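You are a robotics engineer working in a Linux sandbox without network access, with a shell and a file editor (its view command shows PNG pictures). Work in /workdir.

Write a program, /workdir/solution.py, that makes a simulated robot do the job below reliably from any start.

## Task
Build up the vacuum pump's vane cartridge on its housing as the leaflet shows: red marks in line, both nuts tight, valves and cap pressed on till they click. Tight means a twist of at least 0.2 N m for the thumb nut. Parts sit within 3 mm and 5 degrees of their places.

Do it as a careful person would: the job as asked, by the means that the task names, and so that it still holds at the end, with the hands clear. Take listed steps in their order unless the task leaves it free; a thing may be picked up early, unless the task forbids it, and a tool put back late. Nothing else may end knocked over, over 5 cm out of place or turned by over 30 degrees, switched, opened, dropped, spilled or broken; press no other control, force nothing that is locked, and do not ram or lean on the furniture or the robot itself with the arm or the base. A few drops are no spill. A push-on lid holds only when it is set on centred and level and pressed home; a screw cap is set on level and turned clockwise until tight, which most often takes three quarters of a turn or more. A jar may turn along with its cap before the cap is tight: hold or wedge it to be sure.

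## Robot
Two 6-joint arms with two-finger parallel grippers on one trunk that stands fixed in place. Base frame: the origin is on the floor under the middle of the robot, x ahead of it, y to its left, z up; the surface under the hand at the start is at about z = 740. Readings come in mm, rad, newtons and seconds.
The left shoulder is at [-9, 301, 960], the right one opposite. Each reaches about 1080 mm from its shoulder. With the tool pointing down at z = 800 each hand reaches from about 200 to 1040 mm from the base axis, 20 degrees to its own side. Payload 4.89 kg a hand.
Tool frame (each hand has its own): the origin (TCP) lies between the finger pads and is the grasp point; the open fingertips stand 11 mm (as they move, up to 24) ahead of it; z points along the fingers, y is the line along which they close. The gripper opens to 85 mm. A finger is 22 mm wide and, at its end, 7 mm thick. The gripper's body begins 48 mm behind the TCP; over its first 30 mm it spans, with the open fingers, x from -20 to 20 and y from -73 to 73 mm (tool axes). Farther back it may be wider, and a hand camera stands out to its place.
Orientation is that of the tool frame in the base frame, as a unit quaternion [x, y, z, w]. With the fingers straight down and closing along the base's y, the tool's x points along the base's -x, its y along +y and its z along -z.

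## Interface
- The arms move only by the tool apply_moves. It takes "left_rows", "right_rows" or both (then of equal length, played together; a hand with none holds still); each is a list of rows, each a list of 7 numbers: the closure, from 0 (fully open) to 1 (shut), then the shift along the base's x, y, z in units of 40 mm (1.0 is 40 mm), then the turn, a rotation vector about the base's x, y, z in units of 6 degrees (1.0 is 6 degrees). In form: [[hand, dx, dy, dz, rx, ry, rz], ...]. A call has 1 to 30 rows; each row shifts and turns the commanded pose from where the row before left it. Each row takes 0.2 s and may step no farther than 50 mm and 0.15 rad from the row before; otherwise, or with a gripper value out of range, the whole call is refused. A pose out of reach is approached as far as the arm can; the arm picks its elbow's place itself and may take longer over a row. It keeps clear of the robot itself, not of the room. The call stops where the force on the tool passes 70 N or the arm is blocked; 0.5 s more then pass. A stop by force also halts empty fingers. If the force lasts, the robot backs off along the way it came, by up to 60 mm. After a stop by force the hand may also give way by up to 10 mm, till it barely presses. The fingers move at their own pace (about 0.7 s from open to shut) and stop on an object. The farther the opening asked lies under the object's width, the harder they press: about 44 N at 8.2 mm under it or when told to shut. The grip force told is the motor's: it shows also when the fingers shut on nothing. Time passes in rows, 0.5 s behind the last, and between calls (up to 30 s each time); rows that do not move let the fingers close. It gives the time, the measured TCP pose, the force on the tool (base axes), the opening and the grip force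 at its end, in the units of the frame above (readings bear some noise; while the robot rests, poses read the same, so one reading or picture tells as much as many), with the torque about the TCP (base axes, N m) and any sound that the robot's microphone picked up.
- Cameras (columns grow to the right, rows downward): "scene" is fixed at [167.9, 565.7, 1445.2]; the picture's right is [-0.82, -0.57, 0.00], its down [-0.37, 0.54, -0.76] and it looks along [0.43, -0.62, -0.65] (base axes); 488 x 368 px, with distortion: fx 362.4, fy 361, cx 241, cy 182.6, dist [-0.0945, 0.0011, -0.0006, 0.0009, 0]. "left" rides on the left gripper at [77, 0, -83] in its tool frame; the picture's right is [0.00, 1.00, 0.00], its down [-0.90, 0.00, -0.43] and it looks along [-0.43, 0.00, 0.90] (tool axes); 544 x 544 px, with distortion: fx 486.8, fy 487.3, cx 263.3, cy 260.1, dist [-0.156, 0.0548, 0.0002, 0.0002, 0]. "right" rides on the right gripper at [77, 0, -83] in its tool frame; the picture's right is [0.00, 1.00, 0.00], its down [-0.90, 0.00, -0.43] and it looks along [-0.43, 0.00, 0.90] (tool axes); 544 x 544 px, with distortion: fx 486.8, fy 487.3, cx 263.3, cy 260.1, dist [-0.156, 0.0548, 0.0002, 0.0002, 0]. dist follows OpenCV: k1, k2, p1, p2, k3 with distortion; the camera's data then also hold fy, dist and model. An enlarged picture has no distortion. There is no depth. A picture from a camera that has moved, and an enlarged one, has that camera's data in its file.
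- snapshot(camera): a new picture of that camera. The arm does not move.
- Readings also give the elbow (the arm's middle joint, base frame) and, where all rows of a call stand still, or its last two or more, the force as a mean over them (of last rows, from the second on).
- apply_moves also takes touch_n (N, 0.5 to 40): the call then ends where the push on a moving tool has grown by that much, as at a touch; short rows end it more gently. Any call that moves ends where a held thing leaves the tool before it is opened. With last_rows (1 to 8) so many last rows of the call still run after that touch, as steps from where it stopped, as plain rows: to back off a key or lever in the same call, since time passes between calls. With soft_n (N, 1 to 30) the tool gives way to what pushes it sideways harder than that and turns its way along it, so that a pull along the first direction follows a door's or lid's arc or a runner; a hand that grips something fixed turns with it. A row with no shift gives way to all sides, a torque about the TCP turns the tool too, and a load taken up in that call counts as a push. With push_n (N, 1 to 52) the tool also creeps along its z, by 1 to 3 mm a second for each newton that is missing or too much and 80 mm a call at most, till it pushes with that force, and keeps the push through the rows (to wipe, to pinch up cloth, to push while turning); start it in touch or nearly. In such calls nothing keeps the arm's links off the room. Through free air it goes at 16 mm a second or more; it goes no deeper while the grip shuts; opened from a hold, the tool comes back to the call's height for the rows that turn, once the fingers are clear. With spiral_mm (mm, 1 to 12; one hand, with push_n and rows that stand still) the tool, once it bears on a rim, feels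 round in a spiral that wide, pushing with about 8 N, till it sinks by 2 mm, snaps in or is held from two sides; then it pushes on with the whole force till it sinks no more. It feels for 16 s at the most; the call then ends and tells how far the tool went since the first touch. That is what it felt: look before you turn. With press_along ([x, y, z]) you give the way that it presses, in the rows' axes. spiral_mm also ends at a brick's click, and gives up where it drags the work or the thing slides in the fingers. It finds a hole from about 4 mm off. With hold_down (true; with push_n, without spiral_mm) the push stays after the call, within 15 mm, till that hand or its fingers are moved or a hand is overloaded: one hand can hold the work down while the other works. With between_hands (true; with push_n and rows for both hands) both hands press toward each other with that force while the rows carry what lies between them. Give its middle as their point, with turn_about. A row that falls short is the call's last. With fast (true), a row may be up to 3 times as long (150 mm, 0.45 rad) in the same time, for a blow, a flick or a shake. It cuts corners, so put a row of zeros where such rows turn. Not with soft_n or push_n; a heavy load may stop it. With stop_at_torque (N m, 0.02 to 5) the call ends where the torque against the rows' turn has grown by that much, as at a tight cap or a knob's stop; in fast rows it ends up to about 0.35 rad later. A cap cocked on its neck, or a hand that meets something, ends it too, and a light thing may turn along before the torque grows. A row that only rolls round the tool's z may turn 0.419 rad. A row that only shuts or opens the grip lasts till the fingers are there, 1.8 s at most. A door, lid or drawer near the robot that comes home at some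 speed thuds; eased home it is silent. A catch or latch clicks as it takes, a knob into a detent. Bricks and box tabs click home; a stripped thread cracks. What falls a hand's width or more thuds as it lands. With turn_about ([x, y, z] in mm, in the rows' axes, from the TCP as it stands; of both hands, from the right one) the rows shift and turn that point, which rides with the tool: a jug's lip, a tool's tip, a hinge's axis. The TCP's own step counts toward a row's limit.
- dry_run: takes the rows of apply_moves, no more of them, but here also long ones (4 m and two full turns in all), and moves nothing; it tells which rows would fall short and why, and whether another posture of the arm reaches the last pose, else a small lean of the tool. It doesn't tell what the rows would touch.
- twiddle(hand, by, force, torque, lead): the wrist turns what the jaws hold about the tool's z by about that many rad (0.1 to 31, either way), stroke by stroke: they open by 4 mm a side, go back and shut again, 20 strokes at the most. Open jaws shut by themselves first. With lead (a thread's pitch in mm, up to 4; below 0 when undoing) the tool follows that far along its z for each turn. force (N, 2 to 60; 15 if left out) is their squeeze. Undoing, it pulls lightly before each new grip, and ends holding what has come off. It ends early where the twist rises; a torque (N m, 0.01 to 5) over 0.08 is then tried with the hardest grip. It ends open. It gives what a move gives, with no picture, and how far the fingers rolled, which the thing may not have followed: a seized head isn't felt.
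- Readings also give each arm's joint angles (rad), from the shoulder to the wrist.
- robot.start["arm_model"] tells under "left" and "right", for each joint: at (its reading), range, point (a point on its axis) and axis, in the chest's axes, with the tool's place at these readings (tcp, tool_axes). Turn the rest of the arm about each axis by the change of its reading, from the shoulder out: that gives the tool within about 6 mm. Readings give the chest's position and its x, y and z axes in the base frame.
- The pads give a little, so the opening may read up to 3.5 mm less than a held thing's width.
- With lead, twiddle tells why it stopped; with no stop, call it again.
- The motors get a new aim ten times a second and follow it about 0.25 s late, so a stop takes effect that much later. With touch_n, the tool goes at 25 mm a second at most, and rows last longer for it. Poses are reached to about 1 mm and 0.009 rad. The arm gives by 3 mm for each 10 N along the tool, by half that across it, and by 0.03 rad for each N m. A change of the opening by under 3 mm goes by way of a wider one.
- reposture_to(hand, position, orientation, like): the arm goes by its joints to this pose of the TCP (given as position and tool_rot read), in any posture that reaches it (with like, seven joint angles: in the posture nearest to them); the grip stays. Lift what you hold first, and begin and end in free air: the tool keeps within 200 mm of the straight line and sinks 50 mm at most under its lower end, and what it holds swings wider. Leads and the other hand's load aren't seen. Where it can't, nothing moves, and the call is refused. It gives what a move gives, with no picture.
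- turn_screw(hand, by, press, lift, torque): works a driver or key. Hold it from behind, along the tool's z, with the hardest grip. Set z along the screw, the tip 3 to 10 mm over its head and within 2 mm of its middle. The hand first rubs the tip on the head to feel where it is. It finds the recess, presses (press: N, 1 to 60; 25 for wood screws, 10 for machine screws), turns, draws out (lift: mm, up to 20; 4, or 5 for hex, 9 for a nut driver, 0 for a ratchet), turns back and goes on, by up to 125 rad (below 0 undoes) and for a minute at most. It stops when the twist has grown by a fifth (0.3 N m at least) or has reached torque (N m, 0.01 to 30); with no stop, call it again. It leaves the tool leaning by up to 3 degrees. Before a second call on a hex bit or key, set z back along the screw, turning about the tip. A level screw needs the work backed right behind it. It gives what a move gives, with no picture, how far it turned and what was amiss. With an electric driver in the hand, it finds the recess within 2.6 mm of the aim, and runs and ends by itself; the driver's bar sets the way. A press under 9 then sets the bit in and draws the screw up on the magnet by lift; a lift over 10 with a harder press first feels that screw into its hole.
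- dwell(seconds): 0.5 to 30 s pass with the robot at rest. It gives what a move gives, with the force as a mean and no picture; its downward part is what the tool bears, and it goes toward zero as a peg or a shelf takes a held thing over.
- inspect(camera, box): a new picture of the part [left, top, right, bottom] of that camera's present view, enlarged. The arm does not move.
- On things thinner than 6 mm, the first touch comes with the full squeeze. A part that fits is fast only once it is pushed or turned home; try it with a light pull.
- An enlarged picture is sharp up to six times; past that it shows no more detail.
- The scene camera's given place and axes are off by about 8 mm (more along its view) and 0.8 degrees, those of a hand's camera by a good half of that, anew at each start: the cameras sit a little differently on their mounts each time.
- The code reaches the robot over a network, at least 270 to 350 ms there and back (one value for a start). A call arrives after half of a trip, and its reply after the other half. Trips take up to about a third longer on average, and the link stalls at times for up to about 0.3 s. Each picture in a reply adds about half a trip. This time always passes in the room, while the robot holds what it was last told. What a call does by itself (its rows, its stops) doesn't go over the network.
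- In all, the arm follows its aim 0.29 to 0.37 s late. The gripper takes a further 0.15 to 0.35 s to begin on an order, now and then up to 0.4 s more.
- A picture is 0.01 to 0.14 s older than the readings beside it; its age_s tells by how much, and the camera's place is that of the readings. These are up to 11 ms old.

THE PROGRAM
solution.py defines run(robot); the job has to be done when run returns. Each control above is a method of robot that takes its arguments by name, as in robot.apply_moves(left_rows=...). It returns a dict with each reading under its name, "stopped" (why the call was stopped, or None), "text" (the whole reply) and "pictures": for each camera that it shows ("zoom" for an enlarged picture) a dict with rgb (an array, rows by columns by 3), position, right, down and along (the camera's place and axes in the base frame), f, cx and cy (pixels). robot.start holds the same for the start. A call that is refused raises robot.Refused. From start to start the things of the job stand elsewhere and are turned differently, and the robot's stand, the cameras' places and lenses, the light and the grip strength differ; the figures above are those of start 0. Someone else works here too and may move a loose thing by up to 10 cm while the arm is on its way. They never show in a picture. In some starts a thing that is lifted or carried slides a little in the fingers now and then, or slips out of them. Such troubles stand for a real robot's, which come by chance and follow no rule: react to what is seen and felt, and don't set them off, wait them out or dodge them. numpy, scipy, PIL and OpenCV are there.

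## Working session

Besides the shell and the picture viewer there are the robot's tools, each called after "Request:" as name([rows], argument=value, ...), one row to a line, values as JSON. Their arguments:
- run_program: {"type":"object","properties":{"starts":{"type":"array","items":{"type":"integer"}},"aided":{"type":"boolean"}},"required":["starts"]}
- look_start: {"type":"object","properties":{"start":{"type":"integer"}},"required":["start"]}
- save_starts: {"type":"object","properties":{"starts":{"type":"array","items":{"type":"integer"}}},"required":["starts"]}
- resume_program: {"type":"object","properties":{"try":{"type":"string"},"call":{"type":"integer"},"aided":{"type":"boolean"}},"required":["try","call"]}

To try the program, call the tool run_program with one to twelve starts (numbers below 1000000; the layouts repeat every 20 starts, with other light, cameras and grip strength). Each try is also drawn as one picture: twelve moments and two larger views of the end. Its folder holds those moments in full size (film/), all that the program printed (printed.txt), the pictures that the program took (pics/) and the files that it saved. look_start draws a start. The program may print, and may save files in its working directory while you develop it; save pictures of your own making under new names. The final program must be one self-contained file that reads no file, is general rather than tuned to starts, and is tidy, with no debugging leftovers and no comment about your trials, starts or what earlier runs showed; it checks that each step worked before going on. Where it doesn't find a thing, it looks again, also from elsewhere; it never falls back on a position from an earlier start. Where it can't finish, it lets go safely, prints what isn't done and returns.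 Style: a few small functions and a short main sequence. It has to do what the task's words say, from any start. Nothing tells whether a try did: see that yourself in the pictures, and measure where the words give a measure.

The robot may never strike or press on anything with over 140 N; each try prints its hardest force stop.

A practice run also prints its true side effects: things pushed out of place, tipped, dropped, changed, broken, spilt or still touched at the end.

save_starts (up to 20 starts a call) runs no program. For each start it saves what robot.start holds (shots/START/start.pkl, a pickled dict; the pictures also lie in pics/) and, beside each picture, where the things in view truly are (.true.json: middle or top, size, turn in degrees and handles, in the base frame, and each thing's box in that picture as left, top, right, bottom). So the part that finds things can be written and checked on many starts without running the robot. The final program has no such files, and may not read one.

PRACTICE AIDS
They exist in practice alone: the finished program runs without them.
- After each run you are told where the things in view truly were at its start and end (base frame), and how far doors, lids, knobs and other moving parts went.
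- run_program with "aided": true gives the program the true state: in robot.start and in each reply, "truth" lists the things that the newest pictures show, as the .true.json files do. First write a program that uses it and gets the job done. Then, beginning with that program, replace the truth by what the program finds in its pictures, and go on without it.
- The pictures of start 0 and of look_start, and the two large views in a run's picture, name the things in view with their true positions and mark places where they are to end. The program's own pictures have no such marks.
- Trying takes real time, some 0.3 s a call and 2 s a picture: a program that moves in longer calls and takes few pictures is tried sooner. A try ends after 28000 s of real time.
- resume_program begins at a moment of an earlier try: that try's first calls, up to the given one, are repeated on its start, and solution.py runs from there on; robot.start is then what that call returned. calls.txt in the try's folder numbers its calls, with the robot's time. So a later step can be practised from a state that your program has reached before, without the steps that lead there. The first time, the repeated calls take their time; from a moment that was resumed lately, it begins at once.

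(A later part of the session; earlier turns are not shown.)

```bash
cd /workdir; cat src/f_job.py | tail -n +281
```

```text
                rival = identify(view, sorted(family, key=lambda other: other is not kind), seen.pose)
                if rival.score > max(0.5, seen.score + 0.1):
                    self.bench.forget(part)
                    self.bench.keep([rival])
                    raise Trouble(f"the {kind.name} is not as it seemed to be")
        if seen.score < 0.42:
            self.bench.forget(part, doubt=True)
            raise Trouble(f"the {kind.name} is not where it seemed to be")
        return seen.pose

    def pick(self, part, grip):
        arm, kind = self.arm, part.kind
        clear = kind.height + 3 - apply(inverse(grip.pose), [(x, 0, 24) for x in (-11, 11)])[:, 2].min()
        gap, pads, arm.opening = grip.opened - grip.width, 20 * UP, grip.opened
        place = self.look_closely(part, raised(grip.tool(part.pose), clear + 18))
        tool, over = grip.tool(place), grip.tool(place @ pose(z=clear))
        if arm.opening != grip.opened or kind.righted or part.tilted:
            arm.opening = grip.opened
            self.approach(raised(over, 18))
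        room = min(clearances(arm, [tool], grip.points(gap), self.bench.around(part))[0], gap / 2)
        arm.settle(over, pads, np.clip(room - 2, 0.7, 20))
        arm.move(raised(tool, -2 * (kind.height < 6)), pace=4, touch_n=5)
        if arm.tool[2, 3] - tool[2, 3] > 2.5:
            self.bench.bumps += [post(pose(*apply(arm.tool, (0, side * (grip.opened / 2 + 3), 24))), 0, 0, 3, 0) for side in (-1, 1)]
            raise Trouble(f"the fingers met something beside the {kind.name}")
        if kind.height > 6:
            arm.settle(tool, pads, 0.8 if abs(grip.pose[0, 3]) > 2 or kind.bite < 7 else 1.6)
        slip = apply(inverse(arm.tool) @ tool, pads) - pads
        arm.set_fingers(grip.width - 10)
        self.bench.forget(part, doubt=not grip.fits(arm.width))
        say("gripped", arm.width, "room", room, "grip", grip.pose[:3, 3], round(leaning(grip.pose)), grip.opened, "slip", slip)
        if not grip.fits(arm.width):
            raise Trouble(f"the fingers missed the {kind.name}")
        arm.held = replace(grip.carried, pose=nudged(grip.carried.pose, slip * [1, 0, 1]))

    def drag(self, part):
        """Slide a part that is too hemmed in to grip out into the open."""
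        arm = self.arm
        way = best_drag(arm, part, self.bench.obstacles(but=part))
        if way is None:
            self.bench.forget(part, doubt=True)
            raise Trouble(f"there is no room to take the {part.kind.name}")
        tool, shift = way
        say("drag", part.kind.name, part.pose[:3, 3], tool[:3, 3], shift)
        tool = nudged(tool, self.look_closely(part)[:3, 3] - part.pose[:3, 3])
        self.bench.forget(part, doubt=True)
        arm.opening = 0.0
        self.approach(raised(tool, 30))
        arm.settle(raised(tool, 16), 20 * UP, 0.8)
        arm.lower(tool[2, 3] - 3, 3)
        arm.move(nudged(arm.tool, shift), pace=3, push_n=6 if part.size[0] < 20 else 20)
        say("dragged", arm.tool[:3, 3] - tool[:3, 3])
        arm.move(self.above(arm.tool))

    # ---- setting a part on

    def measure_swing(self):
        """See how a long pin hangs in the fingers, as a small swing moves its end far."""
        arm, grip = self.arm, self.arm.held
        view = arm.close_up(apply(arm.tool @ grip.pose, grip.kind.height / 2 * UP), 48)
        pads = apply(inverse(grip.pose), 20 * UP)
        seen = fit([view], grip.kind, view.tool @ grip.pose, (0.4, 0.3, 0.3, 1, 2, 0.4), 3.5, view.tool, pads)
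        say("in hand", arm.width, (inverse(view.tool) @ seen.pose)[:3, 3] - grip.pose[:3, 3], turn_between(grip.pose, inverse(view.tool) @ seen.pose), seen.score, view=view, parts=[seen])
        if seen.score > 0.4:
            arm.held = replace(grip, pose=inverse(view.tool) @ seen.pose)

    def bring(self, step):
        """Carry the held part over its seat and line it up with what guides it; gives the seat."""
        arm = self.arm
        _, seat = best_setting(arm, arm.held, step, self.seat(arm, step), self.bench.obstacles())
        if seat is None:
            raise Trouble(f"the place for the {step.kind.name} is out of reach")
        self.approach(self.above(arm.held.tool(seat)))
        if step.kind is DOWEL:
            self.measure_swing()
        if not step.gates:
            arm.move(arm.held.tool(raised(seat, 32)))
        for gate in step.gates:
            tool = arm.held.tool(raised(seat, gate + 3 - step.z))
            arm.move(tool, pace=5, touch_n=6)
            if arm.tool[2, 3] - tool[2, 3] > 3:
                say("stopped before gate", arm.tool[2, 3] - tool[2, 3])
                break
            arm.settle(tool, arm.held.pose[:3, 3], 0.65)
            say("off by", apply(arm.tool, arm.held.pose[:3, 3]) - apply(tool, arm.held.pose[:3, 3]), turn_between(tool, arm.tool))
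        return seat

    def sink(self, step, seat):
        """Lower the held part, and wiggle it where it catches; gives how far it stays short."""
        arm = self.arm
        goal = arm.held.tool(raised(seat, arm.held.lift(step.surface - step.z) + THREAD * (step.finish == "screw")))
        arm.lower(goal[2, 3] - 2, 6)
        say("lowered", arm.tool[2, 3] - goal[2, 3])
        for radius, twist in ((1.6, 0), (2.4, 0.8), (3.2, 0.8)):
            if arm.tool[2, 3] - goal[2, 3] > SEATED and step.gates:
                arm.wiggle(goal[:2, 3], radius, twist * bool(step.kind.period))
                say("wiggled", arm.tool[:3, 3] - goal[:3, 3], turn_between(goal, arm.tool))
        return arm.tool[2, 3] - goal[2, 3]

    def press(self, clicks):
        """Press the held part till it has clicked."""
        arm = self.arm
        for force in (22, 34, 46):
            if arm.clicks == clicks:
                arm.move(raised(arm.tool, -force / 3 - 3), pace=2, touch_n=force)
                say("pressed", force, arm.tool[2, 3], arm.clicks - clicks)
        return arm.clicks > clicks

    def screw(self):
        """Turn the held nut down till it is tight."""
        arm = self.arm
        for _ in range(4):
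            reply = arm.note(self.robot.twiddle(hand=arm.side, by=31, force=15, torque=NUT_TORQUE, lead=1.0))
            arm.held, arm.opening = None, arm.width
            say("twiddled", arm.tool[2, 3], reply["stopped"], reply.get("fingers rolled"))
            if reply["stopped"]:
                slipped_at = re.search(r"about ([\d.]+) N m", reply["stopped"])
                return float(slipped_at[1]) > TIGHT if slipped_at else "rose to the torque" in reply["stopped"]
        return False

    def tamp(self, seat):
        """Press the seal flush with the fingertips, as it may have cocked on its pocket's rim."""
        arm = self.arm
        arm.move(raised(arm.tool, 10))
        arm.set_fingers(16)
        flush = arm.housing[2, 3] + tip_ahead(16)
        arm.lower(flush - 2, 8)
        say("tamped", arm.tool[2, 3] - flush)
        if arm.tool[2, 3] > flush + 1.8:
            arm.wiggle(seat[:2, 3], 1.2, 0)
            say("wiggled", arm.tool[2, 3] - flush)

    def put(self, step):
        """Set the held part at a place and let go; tells whether it was felt to be home."""
        arm, clicks, entry = self.arm, self.arm.clicks, max(step.gates, default=step.z + 8)
        margin = 15 if step.kind is DOWEL else 3

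        def caught():
            part = arm.tool @ arm.held.pose
            return apart(part, self.seat(arm, step)) < 4 and part[2, 3] - arm.housing[2, 3] < entry - margin

        for _ in range(3):
            seat = arm.tool @ arm.held.pose if caught() else self.bring(step)
            home = self.sink(step, raised(seat, self.seat(arm, step)[2, 3] - seat[2, 3])) < SEATED
            if home or (caught() and not step.finish):
                break
            arm.move(self.above(arm.tool))
        else:
            raise Trouble(f"the {step.kind.name} will not go into its place")
        if step.finish:
            home = self.screw() if step.finish == "screw" else self.press(clicks)
        if arm.held:
            arm.set_fingers(arm.held.width + step.gap)
        if step is STEPS[0]:
            self.tamp(seat)
        arm.move(self.above(arm.tool))
        if step not in self.todo:
            place = raised(seat, self.bench.housing[2, 3] + step.z - seat[2, 3])
            self.bench.parts.append(Part(step.kind, place, 1.0, step.surface - step.z))
        return home

    # ---- checking

    def check(self, step, felt):
        """Look at a step's place; a part that is there but not home goes back on the map."""
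        arm, bench, seat = self.arm, self.bench, self.seat(self.arm, step)
        arm.opening = FULL_OPENING
        self.travel(self.above(aimed(apply(arm.housing, 40 * UP), 190, 0, -6)))
        view = arm.close_up(apply(arm.housing, (step.z + min(step.kind.height, 74)) * UP), 62)
        seen = find_over(view, step.kind, seat, max(step.gates) - step.z + 2)
        height = seen.pose[2, 3] - seat[2, 3]
        say("check", step.kind.name, felt, (inverse(seat) @ seen.pose)[:3, 3], turn_between(seat, seen.pose)[2], seen.score, view=view, parts=[seen, Part(seen.kind, seat)])
        there = seen.score > 0.5 and height > -SEATED and shows_colour(view, seen)
        proud = there and height > SEATED + 0.6
        if not proud and (shows_colour(view, Part(step.kind, seat), expected=True) if felt else there and not step.finish):
            bench.add(Part(step.kind, bench.housing @ inverse(arm.housing) @ seat))
            bench.watch_rotor(view, arm.housing)
            say("rotor", bench.rotor[:2, 3], heading(bench.rotor))
            return True
        if there:
            place = bench.housing @ inverse(arm.housing) @ seen.pose
            bench.parts.append(Part(step.kind, place, 1.0, max(0, step.surface - step.z - height)))
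        return False

    def recover(self, step):
        """Get the hand clear and empty; tells whether the part has come to its place after all."""
        arm = self.arm
        say("recover", arm.tool[:3, 3], arm.width)
        if not arm.held:
            arm.set_fingers(max(arm.opening, arm.width + 5))
        arm.move(self.above(arm.tool))
        if arm.held:
            self.set_aside()
            return False
        return apart(arm.tool, self.bench.housing) < 70 and self.check(step, False)

    def set_aside(self):
        arm, solids = self.arm, self.bench.obstacles()
        goals = self.asides(arm.held.kind)
        if not goals:
            raise Trouble(f"there is no place to set down the {arm.held.kind.name}")
        self.put(max(goals, key=lambda goal: min(3, best_setting(arm, arm.held, goal, self.seat(arm, goal), solids)[0])))

    def complete(self, step):
        """Do one step, with as many fresh tries as it takes, within reason."""
        troubled, self.bench.bumps, self.bench.doubts = False, [], []
        for _ in range(ATTEMPTS):
            try:
                if troubled and self.recover(step):
                    return
                troubled, goal = False, self.fetch(step)
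                if goal is step and self.check(step, self.put(step)):
                    return
                if goal not in (step, None):
                    self.put(goal)
            except Trouble as trouble:
                print(trouble)
                self.bench.upset.add(step.kind)
                troubled = True
        raise Trouble(f"the {step.kind.name} could not be set in its place")

    def withdraw(self):
        """Set down whatever is still held and take the hand away."""
        with suppress(Trouble, self.robot.Refused):
            if self.arm.held:
                self.set_aside()
        with suppress(Trouble, self.robot.Refused):
            self.travel(self.arm.rest)


def run(robot):
    job = Job(robot)
    try:
        job.explore()
        while job.todo:
            checkpoint(job)
            job.complete(job.todo[0])
            job.todo.pop(0)
    except (Trouble, Missing, robot.Refused) as reason:
        print(f"Stopped, as {reason}. Not done: {', '.join(kind.name for kind in job.wanted())}.")
    job.withdraw()
```

```bash
cd /workdir; cat src/b_vision.py
```

```text
# ---------------------------------------------------------------- pictures

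def lookup(image, pixels):
    """An image's values at rows of pixels."""
    if image.dtype == bool:
        return cv2.remap(image.view(np.uint8), np.float32(pixels), None, cv2.INTER_NEAREST)
    return cv2.remap(image, np.float32(pixels), None, cv2.INTER_LINEAR)


@lru_cache(maxsize=5)
def smoothed(view):
    return cv2.GaussianBlur(np.sqrt(view.rgb.astype(np.float32) + 2), (0, 0), 0.8)


@lru_cache(maxsize=3)
def edge_field(view):
    """The edges' direction as a doubled angle, of length near 1 on an edge."""
    dx, dy = (cv2.Sobel(smoothed(view), cv2.CV_32F, i, 1 - i, scale=1 / 8) for i in (1, 0))
    xx, yy, xy = (cv2.transform(first * second, np.ones((1, 3))) for first, second in ((dx, dx), (dy, dy), (dx, dy)))
    return np.dstack([xx - yy, 2 * xy]) / (xx + yy + 0.08)[..., None]


class View:
    """One picture of a hand camera, without distortion, placed by that camera's calibration."""

    def __init__(self, picture, camera):
        self.camera, self.rgb = camera, picture["rgb"]
        self.given_f, self.centre = picture["f"], np.array([picture["cx"], picture["cy"]])
        if "dist" in picture:
            lens = np.array([[picture["f"], 0, picture["cx"]], [0, picture["fy"], picture["cy"]], [0, 0, 1]])
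            pinhole = lens.copy()
            pinhole[1, 1] = picture["f"]
            self.rgb = cv2.undistort(self.rgb, lens, np.array(picture["dist"], float), None, pinhole)
        self.given = np.eye(4)
        self.given[:3, :3] = Rotation.from_matrix(
            np.array([picture["right"], picture["down"], picture["along"]]).T).as_matrix()
        self.given[:3, 3] = picture["position"]

    @property
    def pose(self):
        return nudged(self.given, -self.camera.offset) @ self.camera.error

    @property
    def tool(self):
        return nudged(self.given, -self.camera.offset) @ inverse(MOUNT)

    @property
    def f(self):
        return self.given_f * self.camera.scale

    def project(self, points):
        local = apply(inverse(self.pose), points)
        return local[..., :2] / local[..., 2:] * self.f + self.centre

    def on_plane(self, pixels, z):
        place = self.pose
        rays = np.c_[(pixels - self.centre) / self.f, np.ones(len(pixels))] @ place[:3, :3].T
        return place[:3, 3] + rays * (z - place[2, 3]) / rays[:, 2:]

    def pixels_per_mm(self, point):
        return self.f / apply(inverse(self.pose), point)[2]

    def share(self, mask, points):
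        """The share of these points that falls on the mask."""
        return lookup(mask, self.project(points)[None]).mean()

    @cached_property
    def clear(self):
        """The pixels that neither the border nor the open fingers cover."""
        mask = np.zeros(self.rgb.shape[:2], np.uint8)
        mask[3:-3, 3:-3] = 1
        for side in (-1, 1):
            finger = [(x, side * y, z) for x in (-15, 15) for y in (38, 65) for z in (-35, 15)]
            corners = self.project(apply(self.tool, finger)).astype(np.int32)
            cv2.fillConvexPoly(mask, cv2.convexHull(corners), 0)
        return mask > 0

    def lightness(self, pixels):
        return np.log(lookup(smoothed(self), pixels) ** 2 + 4).mean(-1)

    @cached_property
    def colours(self):
        """Masks of the parts' colours, judged against the bench's wood round about."""
        r, g, b = cv2.split(np.log(cv2.GaussianBlur(self.rgb.astype(np.float32), (0, 0), 0.7) + 6))
        tones = np.dstack([r - b, g - (r + b) / 2, (r + g + b) / 3])  # warmth, greenness, lightness
        if self.camera.wood is None:
            seen = tones[self.clear]
            self.camera.wood = np.median(seen[seen[:, 0] > np.percentile(seen[:, 0], 40)], axis=0)
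        alike = (abs(tones[..., :2] - self.camera.wood[:2]) < [0.15, 0.05]).all(axis=2) & self.clear
        wood = mean = np.median(tones[alike], axis=0) if alike.sum() > 2000 else self.camera.wood
        for limit, spread in ((0.22, 8), (0.15, 3)):
            weight = (abs(tones - wood) < [limit, 0.07, 3 * limit]).all(axis=2, keepdims=True) * np.float32(1)
            sums = cv2.resize(np.dstack([tones * weight, weight]), (68, 68), interpolation=cv2.INTER_AREA)
            sums = cv2.GaussianBlur(sums, (0, 0), spread) + np.float32(1e-3 * np.r_[mean, 1])
            wood = cv2.resize(sums[..., :3] / sums[..., 3:], tones.shape[1::-1])
        warm, green, light = cv2.split(tones - wood)
        masks = {"green": (green > 0.15) & (warm < -0.05) & (light < 0.25),
                 "brass": (green > 0.07) & ((warm > 0.15) | ((light > 0.25) & (warm > -0.2))),
                 "red": (green < -0.14) & (warm > -0.1), "brown": (abs(green - 0.22 * warm + 0.14) < 0.085) & (warm > 0.1),
                 "blue": (warm < -0.7) & (green < 0.1) & (light > -1.3),
                 "steel": (warm < -0.2) & (warm > -0.75) & (abs(green) < 0.16) & (light > -1.1),
                 "black": (light < -0.5) & (abs(green) < 0.14) & (warm < 0.2) & (warm > -0.75),
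                 "wood": (abs(warm) < 0.18) & (abs(green) < 0.07) & (light > -0.55)}
        masks = {name: mask & self.clear for name, mask in masks.items()}
        wide = cv2.morphologyEx(masks["wood"].astype(np.uint8), cv2.MORPH_OPEN, np.ones((5, 5)))
        _, labels, stats, _ = cv2.connectedComponentsWithStats(wide)
        masks["wood"] = (wide > 0) & (stats[labels, cv2.CC_STAT_AREA] > 3000)
        return masks


MOUNT = pose(77, 0, -83, pitch=-25.5) @ pose(yaw=90)


class Camera:
    """What is learnt about a hand camera: its true mount and focal length, and the wood's colour."""

    def __init__(self):
        self.error, self.scale, self.wood = np.eye(4), 1.0, None
        self.offset, self.offsets = np.zeros(3), []

    def view(self, picture, tool_position):
        view = View(picture, self)
        self.offsets.append((view.given @ inverse(MOUNT))[:3, 3] - tool_position)
        self.offset = np.median(self.offsets, axis=0)
        return view


# ---------------------------------------------------------------- fitting edge models

def showing(edges, eye):
    """Which samples show from the eye, or from each of several eyes."""
    first, second, crease = (eye @ edges[:, k].T > (edges[:, 0] * edges[:, k]).sum(1) for k in (2, 3, 4))
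    return (first ^ second) | crease


def measure(view, edges, reach):
    """Look across each showing sample for the picture's edge.

    Gives the points, how their pixels move across the edge as they move, the edges' distances
    in pixels and their weights."""
    place = view.pose
    edges = edges[showing(edges, place[:3, 3])]
    pixels = view.project(edges[:, 0])
    along = view.project(edges[:, 0] + 0.1 * edges[:, 1]) - pixels
    along /= np.linalg.norm(along, axis=1, keepdims=True)
    across = along[:, ::-1] * [-1, 1]
    steps = np.arange(-np.ceil(reach) - 1, np.ceil(reach) + 1.1, 0.5)
    profile = sum(lookup(smoothed(view), (pixels + k * along)[:, None] + across[:, None] * steps[:, None])
                  for k in (-1.2, 0, 1.2)) / 3
    slope, steps = np.linalg.norm(profile[:, 2:] - profile[:, :-2], axis=2), steps[1:-1]
    peaks = (slope[:, 1:-1] >= slope[:, :-2]) & (slope[:, 1:-1] >= slope[:, 2:])
    best = (peaks * np.sqrt(slope[:, 1:-1]) * np.exp(-(steps[1:-1] / reach) ** 2)).argmax(1)
    rows = np.arange(len(best))
    before, peak, after = (slope[rows, best + k] for k in range(3))
    gaps = steps[best + 1] + np.clip(0.25 * (before - after) / np.minimum(before - 2 * peak + after, -1e-6), -1, 1)
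    inside = ((pixels > reach + 2) & (pixels < len(view.rgb) - reach - 3)).all(1)
    weights = np.clip((peak - 0.1) / 0.3, 0, 1) * peaks[rows, best] * inside
    depth = (edges[:, 0] - place[:3, 3]) @ place[:3, 2]
    gradient = np.c_[across * view.f, -(across * (pixels - view.centre)).sum(1)] @ place[:3, :3].T
    return edges[:, 0], gradient / depth[:, None], gaps, weights


def solve(jacobian, gaps, weights, sigmas, done, spread):
    """A robust least-squares step; sigmas say how far each value may go from its first guess."""
    free = np.flatnonzero(sigmas)
    jacobian, stiffness, step = jacobian[:, free], np.asarray(sigmas, float)[free] ** -2, np.zeros(len(sigmas))
    for k in (3, 2, 1.5, 1, 1, 1):
        weighted = jacobian.T * (weights / (1 + ((gaps - jacobian @ step[free]) / (k * spread)) ** 2) ** 2)
        step[free] = np.linalg.solve(weighted @ jacobian + np.diag(stiffness), weighted @ gaps - stiffness * done[free])
    return step


def motion_jacobian(points, gradient, frame):
    """How the samples' pixels move with a shift along, and a turn about, the frame's axes."""
    return np.c_[gradient @ frame[:3, :3], np.radians(np.cross(points - frame[:3, 3], gradient)) @ frame[:3, :3]]


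def fit(views, kind, guess, sigmas, reach, axes=np.eye(4), pivot=(0, 0, 0)):
    """Fit a part's pose to pictures; its score is the share of the model that lies on edges."""
    found, done, frame = guess, np.zeros(6), axes.copy()
    scale = views[0].pixels_per_mm(guess[:3, 3])
    near = max(1.0, 0.25 * scale)
    for pixels in np.geomspace(max(reach * scale, 2 * near), 2 * near, 5):
        frame[:3, 3] = apply(found, pivot)
        points, gradient, gaps, weights = map(
            np.concatenate, zip(*[measure(view, moved(kind.edges, found), pixels) for view in views]))
        step = solve(motion_jacobian(points, gradient, frame), gaps, weights, sigmas, done, 0.4 * pixels)
        done += step
        found = nudged(frame, frame[:3, :3] @ step[:3], frame[:3, :3] @ step[3:]) @ inverse(frame) @ found
    hits = [weights * np.exp(-(gaps / near) ** 2)
            for _, _, gaps, weights in (measure(view, moved(kind.edges, found), 2 * near) for view in views)]
    return Part(kind, found, np.concatenate(hits).mean())


def matches(view, field, edges, spots, turns):
    """How well a model's edges run along the picture's when it stands at each of some spots.

    It is turned the same way at all of them, or in its own way at each."""
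    place = view.pose
    shown = showing(edges, ((place[:3, 3] - spots)[:, None] @ turns)[:, 0])
    edges, shown = edges[shown.any(0)], shown[:, shown.any(0)]
    points, tangents = (np.float32(place[:3, :3].T @ turns) @ np.float32(edges[:, k].T) for k in (0, 1))
    x, y, z = (points + np.float32(apply(inverse(place), spots))[..., None]).swapaxes(0, 1)
    x, y = x / z, y / z
    dx, dy = tangents[:, 0] - x * tangents[:, 2], tangents[:, 1] - y * tangents[:, 2]
    seen = lookup(field, np.dstack([v * float(view.f) + float(centre) for v, centre in zip((x, y), view.centre)]))
    match = (seen[..., 0] * (dy * dy - dx * dx) - seen[..., 1] * 2 * dx * dy) / (dx * dx + dy * dy + 1e-9)
    return (match * shown).sum(1) / shown.sum(1)


def blurred_edges(view, point, blur):
    """A picture's edge field, blurred by so many mm at a point."""
    return cv2.GaussianBlur(edge_field(view), (0, 0), max(0.6, blur * view.pixels_per_mm(point)))


def scan(view, edges, spots, yaws, step):
    """Try a model at all spots and yaws; gives each spot's best score and yaw."""
    field = blurred_edges(view, spots.mean(0), 0.4 * step)
    scores = [np.concatenate([matches(view, field, edges, some, pose(yaw=yaw)[None, :3, :3])
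                              for some in np.array_split(spots, len(spots) // 1000 + 1)]) for yaw in yaws]
    return np.max(scores, axis=0), np.asarray(yaws)[np.argmax(scores, axis=0)]


def guesses(view, kind, mask, z, limit):
    """The likeliest poses of a kind that stands at height z with its top on the mask."""
    a, b, r, height = kind.size
    step = np.clip(b / 7, 0.8, 3.5)
    scale = view.pixels_per_mm(view.on_plane(view.centre[None], z)[0])
    window, stride = int(max(3, 2 * b * scale)), max(1, int(step * scale))
    rows, columns = np.nonzero(cv2.blur(np.float32(mask), (window, window))[::stride, ::stride] > 0.27)
    if not 0 < len(rows) < 30000:
        return []
    spots = view.on_plane(np.c_[columns, rows] * stride, z + height) - height * UP
    edges, yaws = kind.edges, np.arange(0, 180, 12.0 if a < 20 else 4.0)
    if r == b:
        edges, yaws = prism(a, b, r, 0, height, 28), [0.0]
    elif b > 20:
        edges, yaws = rim(a, b, r, height, 36), np.arange(0, 180, 6.0)
    scores, yaws = scan(view, edges, spots, yaws, step)
    found = []
    while len(found) < limit and scores.max() > 0.22:
        best = scores.argmax()
        found.append(pose(*spots[best], yaw=yaws[best]))
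        scores[np.linalg.norm(spots - spots[best], axis=1) < max(b, 4)] = 0
    return found


def settle_guess(view, kind, guess):
    """Fit a kind that stands flat near a rough pose, trying each way round that it may stand."""
    starts = [guess]
    if kind.period == 360:
        starts.append(guess @ pose(yaw=180))
    elif kind.period and kind.size[2] == kind.size[1]:
        centre = fit([view], kind, guess, (3, 3, 0, 0, 0, 0), 2).pose[:3, 3]
        starts = [pose(*centre, yaw=scan(view, kind.edges, centre[None], np.arange(0, 180, 4.0), 1)[1][0])]
    sigmas = (3, 3, 0, 0, 0, 10 if kind.period else 0)
    reach = np.clip(kind.size[1] / 8, 1.2, 3)
    return max((fit([view], kind, start, sigmas, reach) for start in starts), key=lambda part: part.score)


def identify(view, family, guess):
    """Which of a family of look-alikes fits best where the first one was guessed."""
    top = view.project(apply(guess, family[0].height * UP))[None]
    starts = [view.on_plane(top, guess[2, 3] + kind.height)[0] - kind.height * UP for kind in family]
    return max((settle_guess(view, kind, pose(*start, yaw=heading(guess))) for kind, start in zip(family, starts)),
               key=lambda part: part.score)


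def fringe(view, part, margin):
    """Pixels at a margin in mm round a part's silhouette, one for each direction."""
    pixels = view.project(np.vstack([surround(part, 0, z, 64) for z in (0, part.size[3])]))
    directions = outline(1, 1, 1, 24)[1][:, :2]
    reach = pixels @ directions.T
    scale = view.pixels_per_mm(part.pose[:3, 3])
    weights = np.exp((reach - reach.max(0)) / (0.3 * scale))
    return ((weights / weights.sum(0)).T @ pixels + directions * margin * scale)[None]


def looks_right(view, part):
    """Whether a part is in full view, of its own colour and stands out from what is round it."""
    kind, colour = part.kind, view.colours[part.kind.colour]
    face = surround(part, -min(2.0, kind.size[1] * 0.6), kind.height - 0.5)
    if view.share(view.clear, surround(part, 0, kind.height)) < 0.85 or view.share(colour, face) < 0.5:
        return False
    if kind.colour == "steel":
        return True
    inside, outside = fringe(view, part, -1.2), fringe(view, part, 2.5)
    if lookup(colour, inside).mean() < (0.75 if kind.period else 0.5):
        return False
    if kind.colour == "black":
        contrast = view.lightness(outside) - view.lightness(inside)
        return np.percentile(contrast, 15 if kind.period else 45) > 0.15
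    return lookup(colour, outside).mean() < 0.4


def silhouettes(view, solids, floor, grow):
    mask = np.zeros(view.rgb.shape[:2], np.uint8)
    for solid in solids:
        count = int(24 + solid.size[0])
        points = np.vstack([surround(solid, grow, z, count) for z in (0, solid.size[3] + grow)])
        points[:, 2] = np.maximum(points[:, 2], floor)
        points = points[apply(inverse(view.pose), points)[:, 2] > 20]
        if len(points):
            cv2.fillConvexPoly(mask, cv2.convexHull(np.int32(view.project(points).round())), 1)
    return mask > 0


def detect(view, family, z, free, limit=5):
    """All parts of a family of look-alikes that stand at height z on the free pixels."""
    mask = view.colours[family[0].colour] & free
    found = [identify(view, family, guess) for guess in guesses(view, family[0], mask, z, limit)]
    return strongest([part for part in found if part.score > 0.42 and looks_right(view, part)
                      and view.share(free, np.vstack([surround(part, -1, z) for z in (1, part.size[3])])) > 0.6])


def strongest(parts):
    kept = []
    for part in sorted(parts, key=lambda part: -part.score):
        if not any(overlap(part, other) for other in kept):
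            kept.append(part)
    return kept


def refind(view, kind, guess, radius, turn=0.0):
    """Find a part again that stands within some way of a guess."""
    step = np.clip(kind.size[1] / 12, 0.7, 1.5)
    span = np.arange(-radius, radius + step, step)
    shifts = np.array([(x, y, 0) for x in span for y in span])
    edges = np.vstack([kind.edges, kind.all_round]) @ guess[:3, :3].T
    scores, yaws = scan(view, edges, guess[:3, 3] + shifts, np.arange(-turn, turn + 1, 2.0), step)
    best = np.argmax(scores - 0.08 * np.linalg.norm(shifts, axis=1) / radius)
    return fit([view], kind, nudged(guess, shifts[best], yaws[best] * UP), (3, 3, 0, 0, 0, 5 * bool(kind.period)), 1.5 * step)


def find_over(view, kind, seat, height):
    """Find a part by its top, at its seat or up to some height over it."""
    top = kind.above(kind.height - (9 if kind is DOWEL else 3))
    spots = seat[:3, 3] + np.outer(np.arange(-1, height, 0.5), UP)
    scores, _ = scan(view, top.edges, spots, [heading(seat)], 1)
    starts = [seat, pose(*spots[scores.argmax()], heading(seat))]
    found = [fit([view], top, start, (0.6, 0.6, 2, 0, 0, 2 if kind.period else 0), 1.3) for start in starts]
    return found[1] if found[1].score > found[0].score + 0.1 else found[0]


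def shows_colour(view, part, expected=False):
    """Whether a part's place on the stack has the part's colour; less will do where it is expected."""
    kind = part.kind
    if kind.name != SHORT_VANE.name:
        face = surround(part, -min(2.0, kind.size[1] * 0.6), kind.height - 0.3)
        return kind.colour == "steel" or view.share(view.colours[kind.colour], face) > 0.25
    # A black vane shows in its dark slot only by the still darker lines along its sides.
    across = np.array([[(x, y, kind.height) for y in np.linspace(-6, 6, 49)] for x in np.linspace(-2, 2, 9)])
    light = view.lightness(view.project(apply(part.pose, across)))
    near, far = np.median(light[:, :8]), np.median(light[:, -8:])
    say("slot", np.median(light.min(1)) - max(near, far), near - far)
    return abs(near - far) < 0.2 and np.median(light.min(1)) < max(near, far) - (1.15 if expected else 1.35)


def skin(kind, margin):
    """Points at a margin from the sides of a kind's body, in the kind's frame."""
    body = Part(kind, np.eye(4)).body
    heights = np.linspace(1, body.size[3] - 1, int(body.size[3] / 8) + 2)
    return np.vstack([surround(body, margin - body.size[0] / 2 * (z < body.kind.neck), z, 8) for z in heights])


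def resting(kind, tries, ground):
    """Origins and turns of a kind that is let down on the ground at rows of x, y, yaw, pitch and roll."""
    turns = Rotation.from_euler("ZYX", tries[:, 2:], degrees=True).as_matrix()
    origins = tries[:, :3] * [1, 1, 0] - turns[..., 2] * kind.height / 2
    points = skin(kind, 0) @ turns.swapaxes(1, 2) + origins[:, None]
    origins[:, 2] += (ground(points) - points[..., 2]).max(1)
    return origins, turns


def evolve(views, evidence, kind, spot, radius, ground):
    """Likely poses near a spot of a kind that may lean, from a search that narrows round by round."""
    chance, length, tilts = np.random.default_rng(0), max(kind.size[0], kind.height / 2, 12), np.array([1, not kind.round])
    count = int(500 * length)
    tries = np.c_[spot[:2] + chance.uniform(-radius, radius, (count, 2)), chance.uniform(0, 360, count),
                  chance.normal(0, 20, (count, 2)) * tilts * (chance.random((count, 1)) < 0.7)]
    for spread in np.geomspace(3, 0.3, 12):
        origins, turns = resting(kind, tries, ground)
        inside = skin(kind, -1.3) @ turns.swapaxes(1, 2) + origins[:, None]
        scores = np.mean([lookup(signs, view.project(inside)).mean(1) for view, signs in zip(views, evidence)], axis=0)
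        best = np.argsort(-scores)[:count // 4]
        scores = 0.15 * spread * scores[best] - 0.001 * np.hypot(*tries[best, 3:].T) + np.mean(
            [matches(view, blurred_edges(view, spot, 0.4 * spread), kind.all_round, origins[best], turns[best])
             for view in views], axis=0)
        best = best[np.argsort(-scores)[:50]]
        steps = chance.normal(0, spread, (550, 5)) * np.r_[0.6, 0.6, 50 / length, tilts * 70 / length]
        way = np.radians(np.tile(tries[best, 2], 11))
        steps[:, :2] += np.c_[np.cos(way), np.sin(way)] * chance.normal(0, spread * (kind.size[0] // 12), (550, 1))
        if spread < 1.4:
            yield pose(*origins[best[0]], *tries[best[0], 2:])
        tries = np.vstack([tries[best], np.tile(tries[best], (11, 1)) + steps])
        tries[:, 3:] = tries[:, 3:].clip(-48, 48)


def polish(views, kind, guess, ground):
    """A kind fitted to several pictures, leaning and level, each with how many edges it accounts for."""
    shape, free = replace(kind, edges=kind.all_round), (3 * (not kind.round or not kind.righted), 3, 3)
    part = fit(views, shape, guess, (1, 1, 1, *free), 1, guess, kind.height / 2 * UP)
    level = pose(*part.middle[:2], ground(part.middle[None, None])[0, 0], heading(part.pose))
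    for place, trust in ((part.pose, 0.85), (fit(views, shape, level, (1, 1, 0, 0, 0, 3), 1).pose, 1)):
        scores = np.array([fit([view], shape, place, (0.3, 0.3, 0.3, 0, 0, 0), 0.7).score for view in views])
        counts = [showing(shape.edges, apply(inverse(place), view.pose[:3, 3])).sum() for view in views]
        yield Part(kind, place, np.sort(scores)[-2:].mean()), (trust * scores - 0.3) @ counts


def find_fallen(views, evidence, kind, spot, radius, ground):
    """A part near a spot, or its look-alike, in whichever posture accounts for the most edges."""
    postures = [each for kind in (kind, *[COLLAR] * (kind is SHORT_VANE)) for each in (kind, *FALLEN.get(kind, []))]
    found = [entry for each in postures for guess in evolve(views, evidence, each, spot, radius, ground)
             for entry in polish(views, each, guess, ground)]
    say("postures", [(round(gain), round(float(p.score), 2), round(leaning(p.pose))) for p, gain in [max(found[k:k + 16], key=lambda e: e[1]) for k in range(0, len(found), 16)]])
    part, gain = max(found, key=lambda entry: entry[1])
    inside = apply(part.pose, skin(part.kind, -1.3))
    coloured = max(view.share(view.colours[kind.colour], inside) for view in views)
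    unknown = max(view.share(signs > 0, inside) for view, signs in zip(views, evidence))
    say("colour", [round(float(view.share(view.colours[kind.colour], inside)), 2) for view in views], unknown)
    if part.kind is kind and kind.size[0] > 15 and not part.tilted:
        part = settle_guess(views[len(views) // 2], kind, part.pose)
    possible = gain > 20 and coloured > 0.35 and (part.kind is not DOWEL or part.tilted)
    return replace(part, score=(part.score + 0.25 * unknown - 0.05) * possible)


def housings(view, bench):
    """What may be the housing: a steel plate of its pattern on a dark flange."""
    found = []
    dark = view.colours["black"] | view.colours["blue"]
    wide = cv2.morphologyEx(np.uint8(dark), cv2.MORPH_OPEN, np.ones((5, 5)))
    near = cv2.distanceTransform(1 - wide, cv2.DIST_L2, 3) < 40
    for guess in guesses(view, HOUSING, view.colours["steel"] & near, bench + HOUSING_HEIGHT, 4):
        part = max((fit([view], HOUSING, guess @ pose(yaw=yaw), (4, 4, 8, 0, 0, 10), 4) for yaw in (0, 180)),
                   key=lambda part: part.score)
        part.score *= view.share(dark, surround(part, 10, FLANGE_HEIGHT - HOUSING_HEIGHT)) ** 0.5
        found.append(part)
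    return found


def calibrate(views, housing):
    """Fit one camera's mount and focal length, and the housing's pose, to views of the housing."""
    camera, done = views[0].camera, np.zeros(11)
    sigmas = np.array([15, 15, 25, 1.5, 1.5, 1.5, 0.6, 30, 30, 30, 10])

    def sighted(view, depth):
        camera.error, camera.scale = pose(z=depth), 1.0
        return fit([view], HOUSING, refind(view, HOUSING, housing, 24, 2).pose, (5, 5, 8, 1, 1, 2), 3)

    depth = max((0, -12, 12, -24, 24), key=lambda depth: sighted(views[1], depth).score)
    seen = [sighted(view, depth).pose for view in views]
    for reach in (12, 8, 5, 4, 3, 3):
        blocks = []
        for view, own in zip(views, seen):
            points, gradient, gaps, weights = measure(view, moved(HOUSING.edges, own), reach)
            gaps += (gradient * (points - apply(housing @ inverse(own), points))).sum(1)
            depth = apply(inverse(view.pose), points)[:, 2]
            zoom = -0.01 * depth * (gradient @ view.pose[:3, 2])
            body = motion_jacobian(points, gradient, pose(*housing[:3, 3]))[:, [0, 1, 2, 5]]
            blocks.append((np.c_[-motion_jacobian(points, gradient, view.pose), zoom, body], gaps, weights))
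        jacobian, gaps, weights = map(np.concatenate, zip(*blocks))
        step = solve(jacobian, gaps, weights * 0.2, sigmas, done, 0.35 * reach)
        done += step
        camera.error = camera.error @ nudged(np.eye(4), step[:3], step[3:6])
        camera.scale *= 1 + step[6] / 100
        housing = nudged(housing, step[7:10], step[10] * UP)
        seen = [housing] * len(views)
    return fit(views, HOUSING, housing, np.zeros(6), 0)
```

```bash
cd /workdir; cat src/a_shapes.py
```

```text
"""Build up the vacuum pump's vane cartridge on its housing, in the order of the leaflet.

The hand cameras find the parts by colour and fit edge models to them.  Each part is picked
where the gripper has room, measured again in the fingers, set on under a force guard and then
looked at in its place.  Lengths are in mm, angles in degrees, poses are 4 x 4 matrices.
A part's frame has its origin in the middle of its underside, x along its long side.
"""
import re
from contextlib import suppress
from dataclasses import dataclass, field, replace
from functools import cached_property, lru_cache, partial
from itertools import product

import cv2
import numpy as np
from scipy.spatial.transform import Rotation

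UP = np.array([0.0, 0.0, 1.0])


class Trouble(Exception):
    """Something went wrong in a way that calls for a fresh look and another try."""


class Missing(Exception):
    """A part cannot be found anywhere."""


# ---------------------------------------------------------------- poses

def pose(x=0.0, y=0.0, z=0.0, yaw=0.0, pitch=0.0, roll=0.0):
    matrix = np.eye(4)
    matrix[:3, :3] = Rotation.from_euler("ZYX", [yaw, pitch, roll], degrees=True).as_matrix()
    matrix[:3, 3] = x, y, z
    return matrix


def inverse(matrix):
    return np.linalg.inv(matrix)


def apply(matrix, points):
    return np.asarray(points, float) @ matrix[:3, :3].T + matrix[:3, 3]


def nudged(matrix, shift, turn=(0.0, 0.0, 0.0)):
    """The pose shifted, and turned about its own origin, in the axes it is given in."""
    result = matrix.copy()
    result[:3, :3] = Rotation.from_rotvec(turn, degrees=True).as_matrix() @ matrix[:3, :3]
    result[:3, 3] += shift
    return result


def turn_between(start, end):
    return Rotation.from_matrix(end[:3, :3] @ start[:3, :3].T).as_rotvec(degrees=True)


def heading(matrix):
    """The turn about the vertical, read from the y axis, which is the one that leans least."""
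    return np.degrees(np.arctan2(-matrix[0, 1], matrix[1, 1]))


def leaning(matrix):
    """The angle between a pose's z axis and the vertical."""
    return np.degrees(np.arccos(min(1.0, abs(matrix[2, 2]))))


def wrap(angle, period=360.0):
    return (angle + period / 2) % period - period / 2


def apart(first, second):
    return np.linalg.norm(first[:2, 3] - second[:2, 3])


# ---------------------------------------------------------------- shapes
# An edge sample is five vectors: its point, its tangent, the normals of the two faces that meet
# there, and a normal that makes it show as a crease (zero where it shows only as a silhouette).

@lru_cache(maxsize=500)
def outline(a, b, r, count):
    """Points and outward normals round a rectangle of half sides a, b with corner radius r."""
    angles = np.radians(np.arange(0, 360, 2.0) + 1)
    normals = np.c_[np.cos(angles), np.sin(angles)]
    ring = np.sign(normals) * [a - r, b - r] + r * normals
    ring, normals = np.vstack([ring, ring[:1]]), np.vstack([normals, normals[:1]])
    run = np.r_[0, np.cumsum(np.linalg.norm(np.diff(ring, axis=0), axis=1))]
    stops = (np.arange(count) + 0.5) * run[-1] / count
    points, normals = (np.c_[np.interp(stops, run, v[:, 0]), np.interp(stops, run, v[:, 1]),
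                             np.zeros(count)] for v in (ring, normals))
    return points, normals / np.linalg.norm(normals, axis=1, keepdims=True)


def samples(*vectors):
    return np.stack(np.broadcast_arrays(*vectors), axis=1).astype(float)


def rim(a, b, r, z, count, face=UP):
    points, normals = outline(a, b, r, count)
    return samples(points + z * UP, np.cross(UP, normals), face, normals, face)


def mark(x, y, z, r, count=12, a=None, b=None, face=UP):
    """The edge of a round or oblong hole, seen only from the side that it opens to."""
    points, normals = outline(a or r, b or r, r, count)
    return samples(points + [x, y, z], np.cross(UP, normals), face, face, face)


def line(start, end, count, face=UP):
    start, end = np.array(start, float), np.array(end, float)
    points = start + np.outer((np.arange(count) + 0.5) / count, end - start)
    return samples(points, (end - start) / np.linalg.norm(end - start), face, face, face)


def sides(a, b, r, heights):
    """Upright lines that show where they form the silhouette."""
    facets = 4 if r < 1 else 36
    angles = np.arange(facets) * 2 * np.pi / facets
    left = np.c_[np.cos(angles), np.sin(angles), 0 * angles]
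    right = np.roll(left, -1, axis=0)
    middle = (left + right) / np.linalg.norm(left + right, axis=1, keepdims=True)
    points = np.sign(middle) * [a - r, b - r, 0] + r * middle
    return np.vstack([samples(points + z * UP, UP, left, right, 0 * UP) for z in heights])


def prism(a, b, r, foot, top, count):
    return np.vstack([rim(a, b, r, top, count), rim(a, b, r, foot, count // 2, -UP),
                      sides(a, b, r, np.linspace(foot, top, 5)[1:-1])])


def bevel(a, b, z, face):
    """A bevelled end, which shows where it forms the silhouette."""
    points, normals = outline(a, b, 0.5, 20)
    tangents, slope = np.cross(UP, normals), 0.83 * normals + 0.55 * face
    return np.vstack([samples(points - normals + z * UP, tangents, face, slope, 0 * UP),
                      samples(points + z * UP - 1.5 * face, tangents, slope, normals, 0 * UP)])


def moved(edges, matrix):
    result = edges @ matrix[:3, :3].T
    result[:, 0] += matrix[:3, 3]
    return result


STUDS = [(-37.0, 0.0), (37.0, 0.0)]
DOWEL_HOLES = [(-26.0, -20.5), (26.0, -20.5)]
NIPPLES = [(-17.0, 19.0), (17.0, 19.0)]
STUD_TOP, SHAFT_TOP, HOUSING_HEIGHT, FLANGE_HEIGHT = 87.2, 57.0, 40.0, 12.0
SLOTS, SLEEVES = [(x, -18.0) for x in (-54, -18, 18, 54)], [(-36.0, 18.0), (36.0, 18.0)]
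RACK_HEIGHT, SLOT_DEPTH, SLEEVE_TOP, SLEEVE_DEPTH = 17.0, 5.0, 38.0, 25.6


def plate_edges(top, *more):
    holes = [mark(x, y, top, 3.05) for x, y in DOWEL_HOLES] + [mark(x, y, top, 3.3) for x, y in STUDS]
    return np.vstack([rim(47.9, 28.9, 11, top, 72), rim(47.9, 28.9, 11, 0, 24, -UP), *holes, *more])


@dataclass(eq=False)
class Kind:
    """A part's shape as it rests, upright or fallen."""
    name: str
    colour: str
    size: tuple             # half length, half width, corner radius, height
    period: float           # the turn after which it looks the same; 0 for round parts
    edges: np.ndarray
    bite: float = 6.0       # how far the fingertips reach down its sides
    neck: float = 0.0       # the height below which it is too narrow to grip
    shell: np.ndarray = None  # edges that hold from all sides, if the others hold only from above
    righted: "Kind" = None  # what a fallen kind becomes by a quarter turn that lifts its x axis
    turn: np.ndarray = field(default_factory=pose)  # the upright part's pose in this frame

    @property
    def height(self):
        return self.size[3]

    @property
    def upright(self):
        return self.righted.upright if self.righted else self

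    @property
    def round(self):
        return self.upright.size[2] == self.upright.size[1]

    @property
    def all_round(self):
        return self.edges if self.shell is None else self.shell

    def above(self, z):
        """The same kind with only those edges that lie over a height."""
        edges, shell = (some[some[:, 0, 2] > z] for some in (self.edges, self.all_round))
        return replace(self, edges=edges, shell=shell)


def round_kind(name, colour, r, height, foot, top, marks, rings, **rest):
    """A round part, with marks on its top and rings of these radii on its underside."""
    edges = np.vstack([prism(r, r, r, foot, top, 40), *marks])
    shell = np.vstack([rim(r, r, r, top, 32), rim(r, r, r, foot, 32, -UP), sides(r, r, r, np.linspace(foot, top, 7)[1:-1]),
                       *marks, *[mark(0, 0, 0, ring, 32, face=-UP) for ring in rings]])
    return Kind(name, colour, (r, r, r, height), 0, edges, shell=shell, **rest)


def rotor_kind(name, height):
    r = 17.7
    body = prism(r, r, r, 0, height, 56)
    slots = [line((7.5 * sx, 2.5 * sy, height), (17 * sx, 2.5 * sy, height), 7) for sx in (-1, 1) for sy in (-1, 1)]
    edges = np.vstack([body[abs(body[:, 0, 1]) > 3], mark(0, 0, height, 0.2, 20, 5.55, 4.0), *slots])
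    return Kind(name, "steel", (r, r, r, height), 180, edges, 12, shell=body)


def vane_kind(name, colour, height, bite):
    a, b = 6.25, 1.95
    shell = np.vstack([bevel(a, b, 0, -UP), bevel(a, b, height, UP), sides(a, b, 0.5, np.arange(2.3, height - 2, 1.57))])
    return Kind(name, colour, (a, b, 0.5, height), 180, prism(a, b, 0.5, 0.6, height - 1.2, 32), bite, shell=shell)


def lying(kind, period, yaw=0):
    """A kind on its side; with a yaw of 90, on its broad side."""
    deep, wide = kind.size[1::-1] if yaw else kind.size[:2]
    turn = pose(-kind.height / 2, 0, deep, pitch=90) @ pose(yaw=yaw)
    return Kind(kind.name, kind.colour, (kind.height / 2, wide, 0.5, 2 * deep), period, moved(kind.all_round, turn),
                deep + 5, righted=kind, turn=turn)


def upside_down(side):
    kind = side.righted
    turn = pose(z=kind.height, pitch=180)
    return Kind(kind.name, kind.colour, kind.size, 0, moved(kind.all_round, turn), kind.height - 3, righted=side, turn=turn)


PLATE = (48.0, 29.0, 11.0)
SEAL = round_kind("shaft seal", "red", 11, 8, 0.25, 7.85, [mark(0, 0, 7.4, 6.6, 24)], [6.6], bite=4.5)
TALL_ROTOR, SHORT_ROTOR = rotor_kind("tall rotor", 23.8), rotor_kind("short rotor", 15.8)
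TALL_STATOR, SHORT_STATOR = (Kind(name, "steel", (*PLATE, h), 360, plate_edges(h, mark(0, 3.3, h, 22.1, 32)), bite)
                             for name, h, bite in (("tall stator", 24.0, 16), ("short stator", 16.0, 13)))
TALL_VANE, SHORT_VANE = vane_kind("tall vane", "brown", 23.6, 12), vane_kind("short vane", "black", 15.6, 8.5)
MIDDLE_PLATE = Kind("middle plate", "steel", (*PLATE, 10.0), 360,
                    plate_edges(10, mark(0, 0, 10, 6.8, 16), mark(0, 22, 10, 2.75)), 8)
COVER = Kind("end cover", "steel", (*PLATE, 12.0), 360,
             plate_edges(12, mark(0, 0, 17, 8.6, 12), mark(0, 0, 17, 6.8, 12),
                         *[mark(x, y, 18.3, 3) for x, y in NIPPLES]), 10)
DOWEL = Kind("dowel pin", "steel", (2.5, 2.5, 2.5, 84.0), 0,
             np.vstack([sides(2.5, 2.5, 2.5, np.linspace(4, 80, 20)), rim(1.6, 1.6, 1.6, 84, 16),
                        rim(1.6, 1.6, 1.6, 0, 16, -UP)]), 9)
COLLAR = round_kind("spacer collar", "black", 8, 10, 0.6, 9.5, [mark(0, 0, 10.1, 3.95, 16)], [3.95], bite=8)
NUT = round_kind("thumb nut", "brass", 12.45, 15, 5, 14.5, [mark(0, 0, 15.2, 3.95, 16)], [3.95, 6.7], bite=9, neck=5)
CAP = round_kind("bearing cap", "blue", 12.15, 12, 0.2, 11.2, [], [10.45], bite=8)
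VALVE = round_kind("exhaust valve", "green", 7, 12, 0.35, 11.3, [], [4.3], bite=6)

FALLEN = {kind: [lying(kind, 180, 90), lying(kind, 180)] for kind in (TALL_VANE, SHORT_VANE)}
FALLEN |= {kind: [lying(kind, 180)] for kind in (SEAL, TALL_ROTOR, SHORT_ROTOR, DOWEL, COLLAR)}
FALLEN |= {kind: [side := lying(kind, 360), upside_down(side)] for kind in (NUT, CAP, VALVE)}

HOUSING = Kind("housing", "steel", (*PLATE, 0.0), 360,
               np.vstack([rim(48, 29, 11, 0, 96), mark(0, 0, 0, 11.65, 32),
                          *[mark(x, y, 0, 3.1, 16) for x, y in DOWEL_HOLES],
                          *[mark(x, y, STUD_TOP, 2.0) for x, y in STUDS],
                          *[moved(sides(2.85, 2.85, 2.85, np.linspace(5, 80, 12)), pose(x, y)) for x, y in STUDS]]))
RACK = Kind("rack", "steel", (75.0, 34.0, 0.5, RACK_HEIGHT), 360,
            np.vstack([rim(75, 34, 0.5, RACK_HEIGHT, 96), *[mark(x, y, SLEEVE_TOP, 6) for x, y in SLEEVES],
                       *[mark(x, y, RACK_HEIGHT, 0.2, 12, 7, 2.5) for x, y in SLOTS]]))


@dataclass(eq=False)
class Part:
    kind: Kind
    pose: np.ndarray
    score: float = 1.0
    sunk: float = 0.0  # how deep it stands in a hole or slot

    @property
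    def size(self):
        return self.kind.size

    @property
    def middle(self):
        return apply(self.pose, self.kind.height / 2 * UP)

    @property
    def tilted(self):
        return rise(self) > 0.4 or leaning(self.pose) > 4

    @property
    def body(self):
        """The part in the frame that it has when it stands upright."""
        return Part(self.kind.upright, self.pose @ self.kind.turn)


@dataclass(eq=False)
class Solid:
    """Something to keep clear of: a rounded box that reaches down from its top without end."""
    pose: np.ndarray
    size: tuple


def post(frame, x, y, radius, height):
    return Solid(frame @ pose(x, y), (radius, radius, radius, height))


def rise(solid):
    """How far the highest corner of a leaning solid's top lies over the top's middle."""
    return abs(solid.pose[2, :2]) @ solid.size[:2]


def top_of(solid):
    return solid.pose[2, 3] + solid.size[3] + rise(solid)


def distance_outside(size, points):
    """Signed distance in plan from a rounded rectangle."""
    a, b, r = size[:3]
    dx, dy = abs(points[..., 0]) - a + r, abs(points[..., 1]) - b + r
    return np.hypot(np.maximum(dx, 0), np.maximum(dy, 0)) + np.minimum(np.maximum(dx, dy), 0) - r


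def distance_from(solid, points):
    local = apply(inverse(solid.pose), points)
    return np.maximum(distance_outside(solid.size, local), local[..., 2] - solid.size[3])


def surround(solid, margin, z, count=32):
    return apply(solid.pose, outline(*[max(v + margin, 0.1) for v in solid.size[:3]], count)[0] + z * UP)


def overlap(first, second):
    """Whether either one reaches well into the other."""
    return any(distance_outside(one.size, apply(inverse(one.pose), surround(other, -3.5, 0))).min() < 1.5
               for one, other in ((first, second), (second, first)))
```

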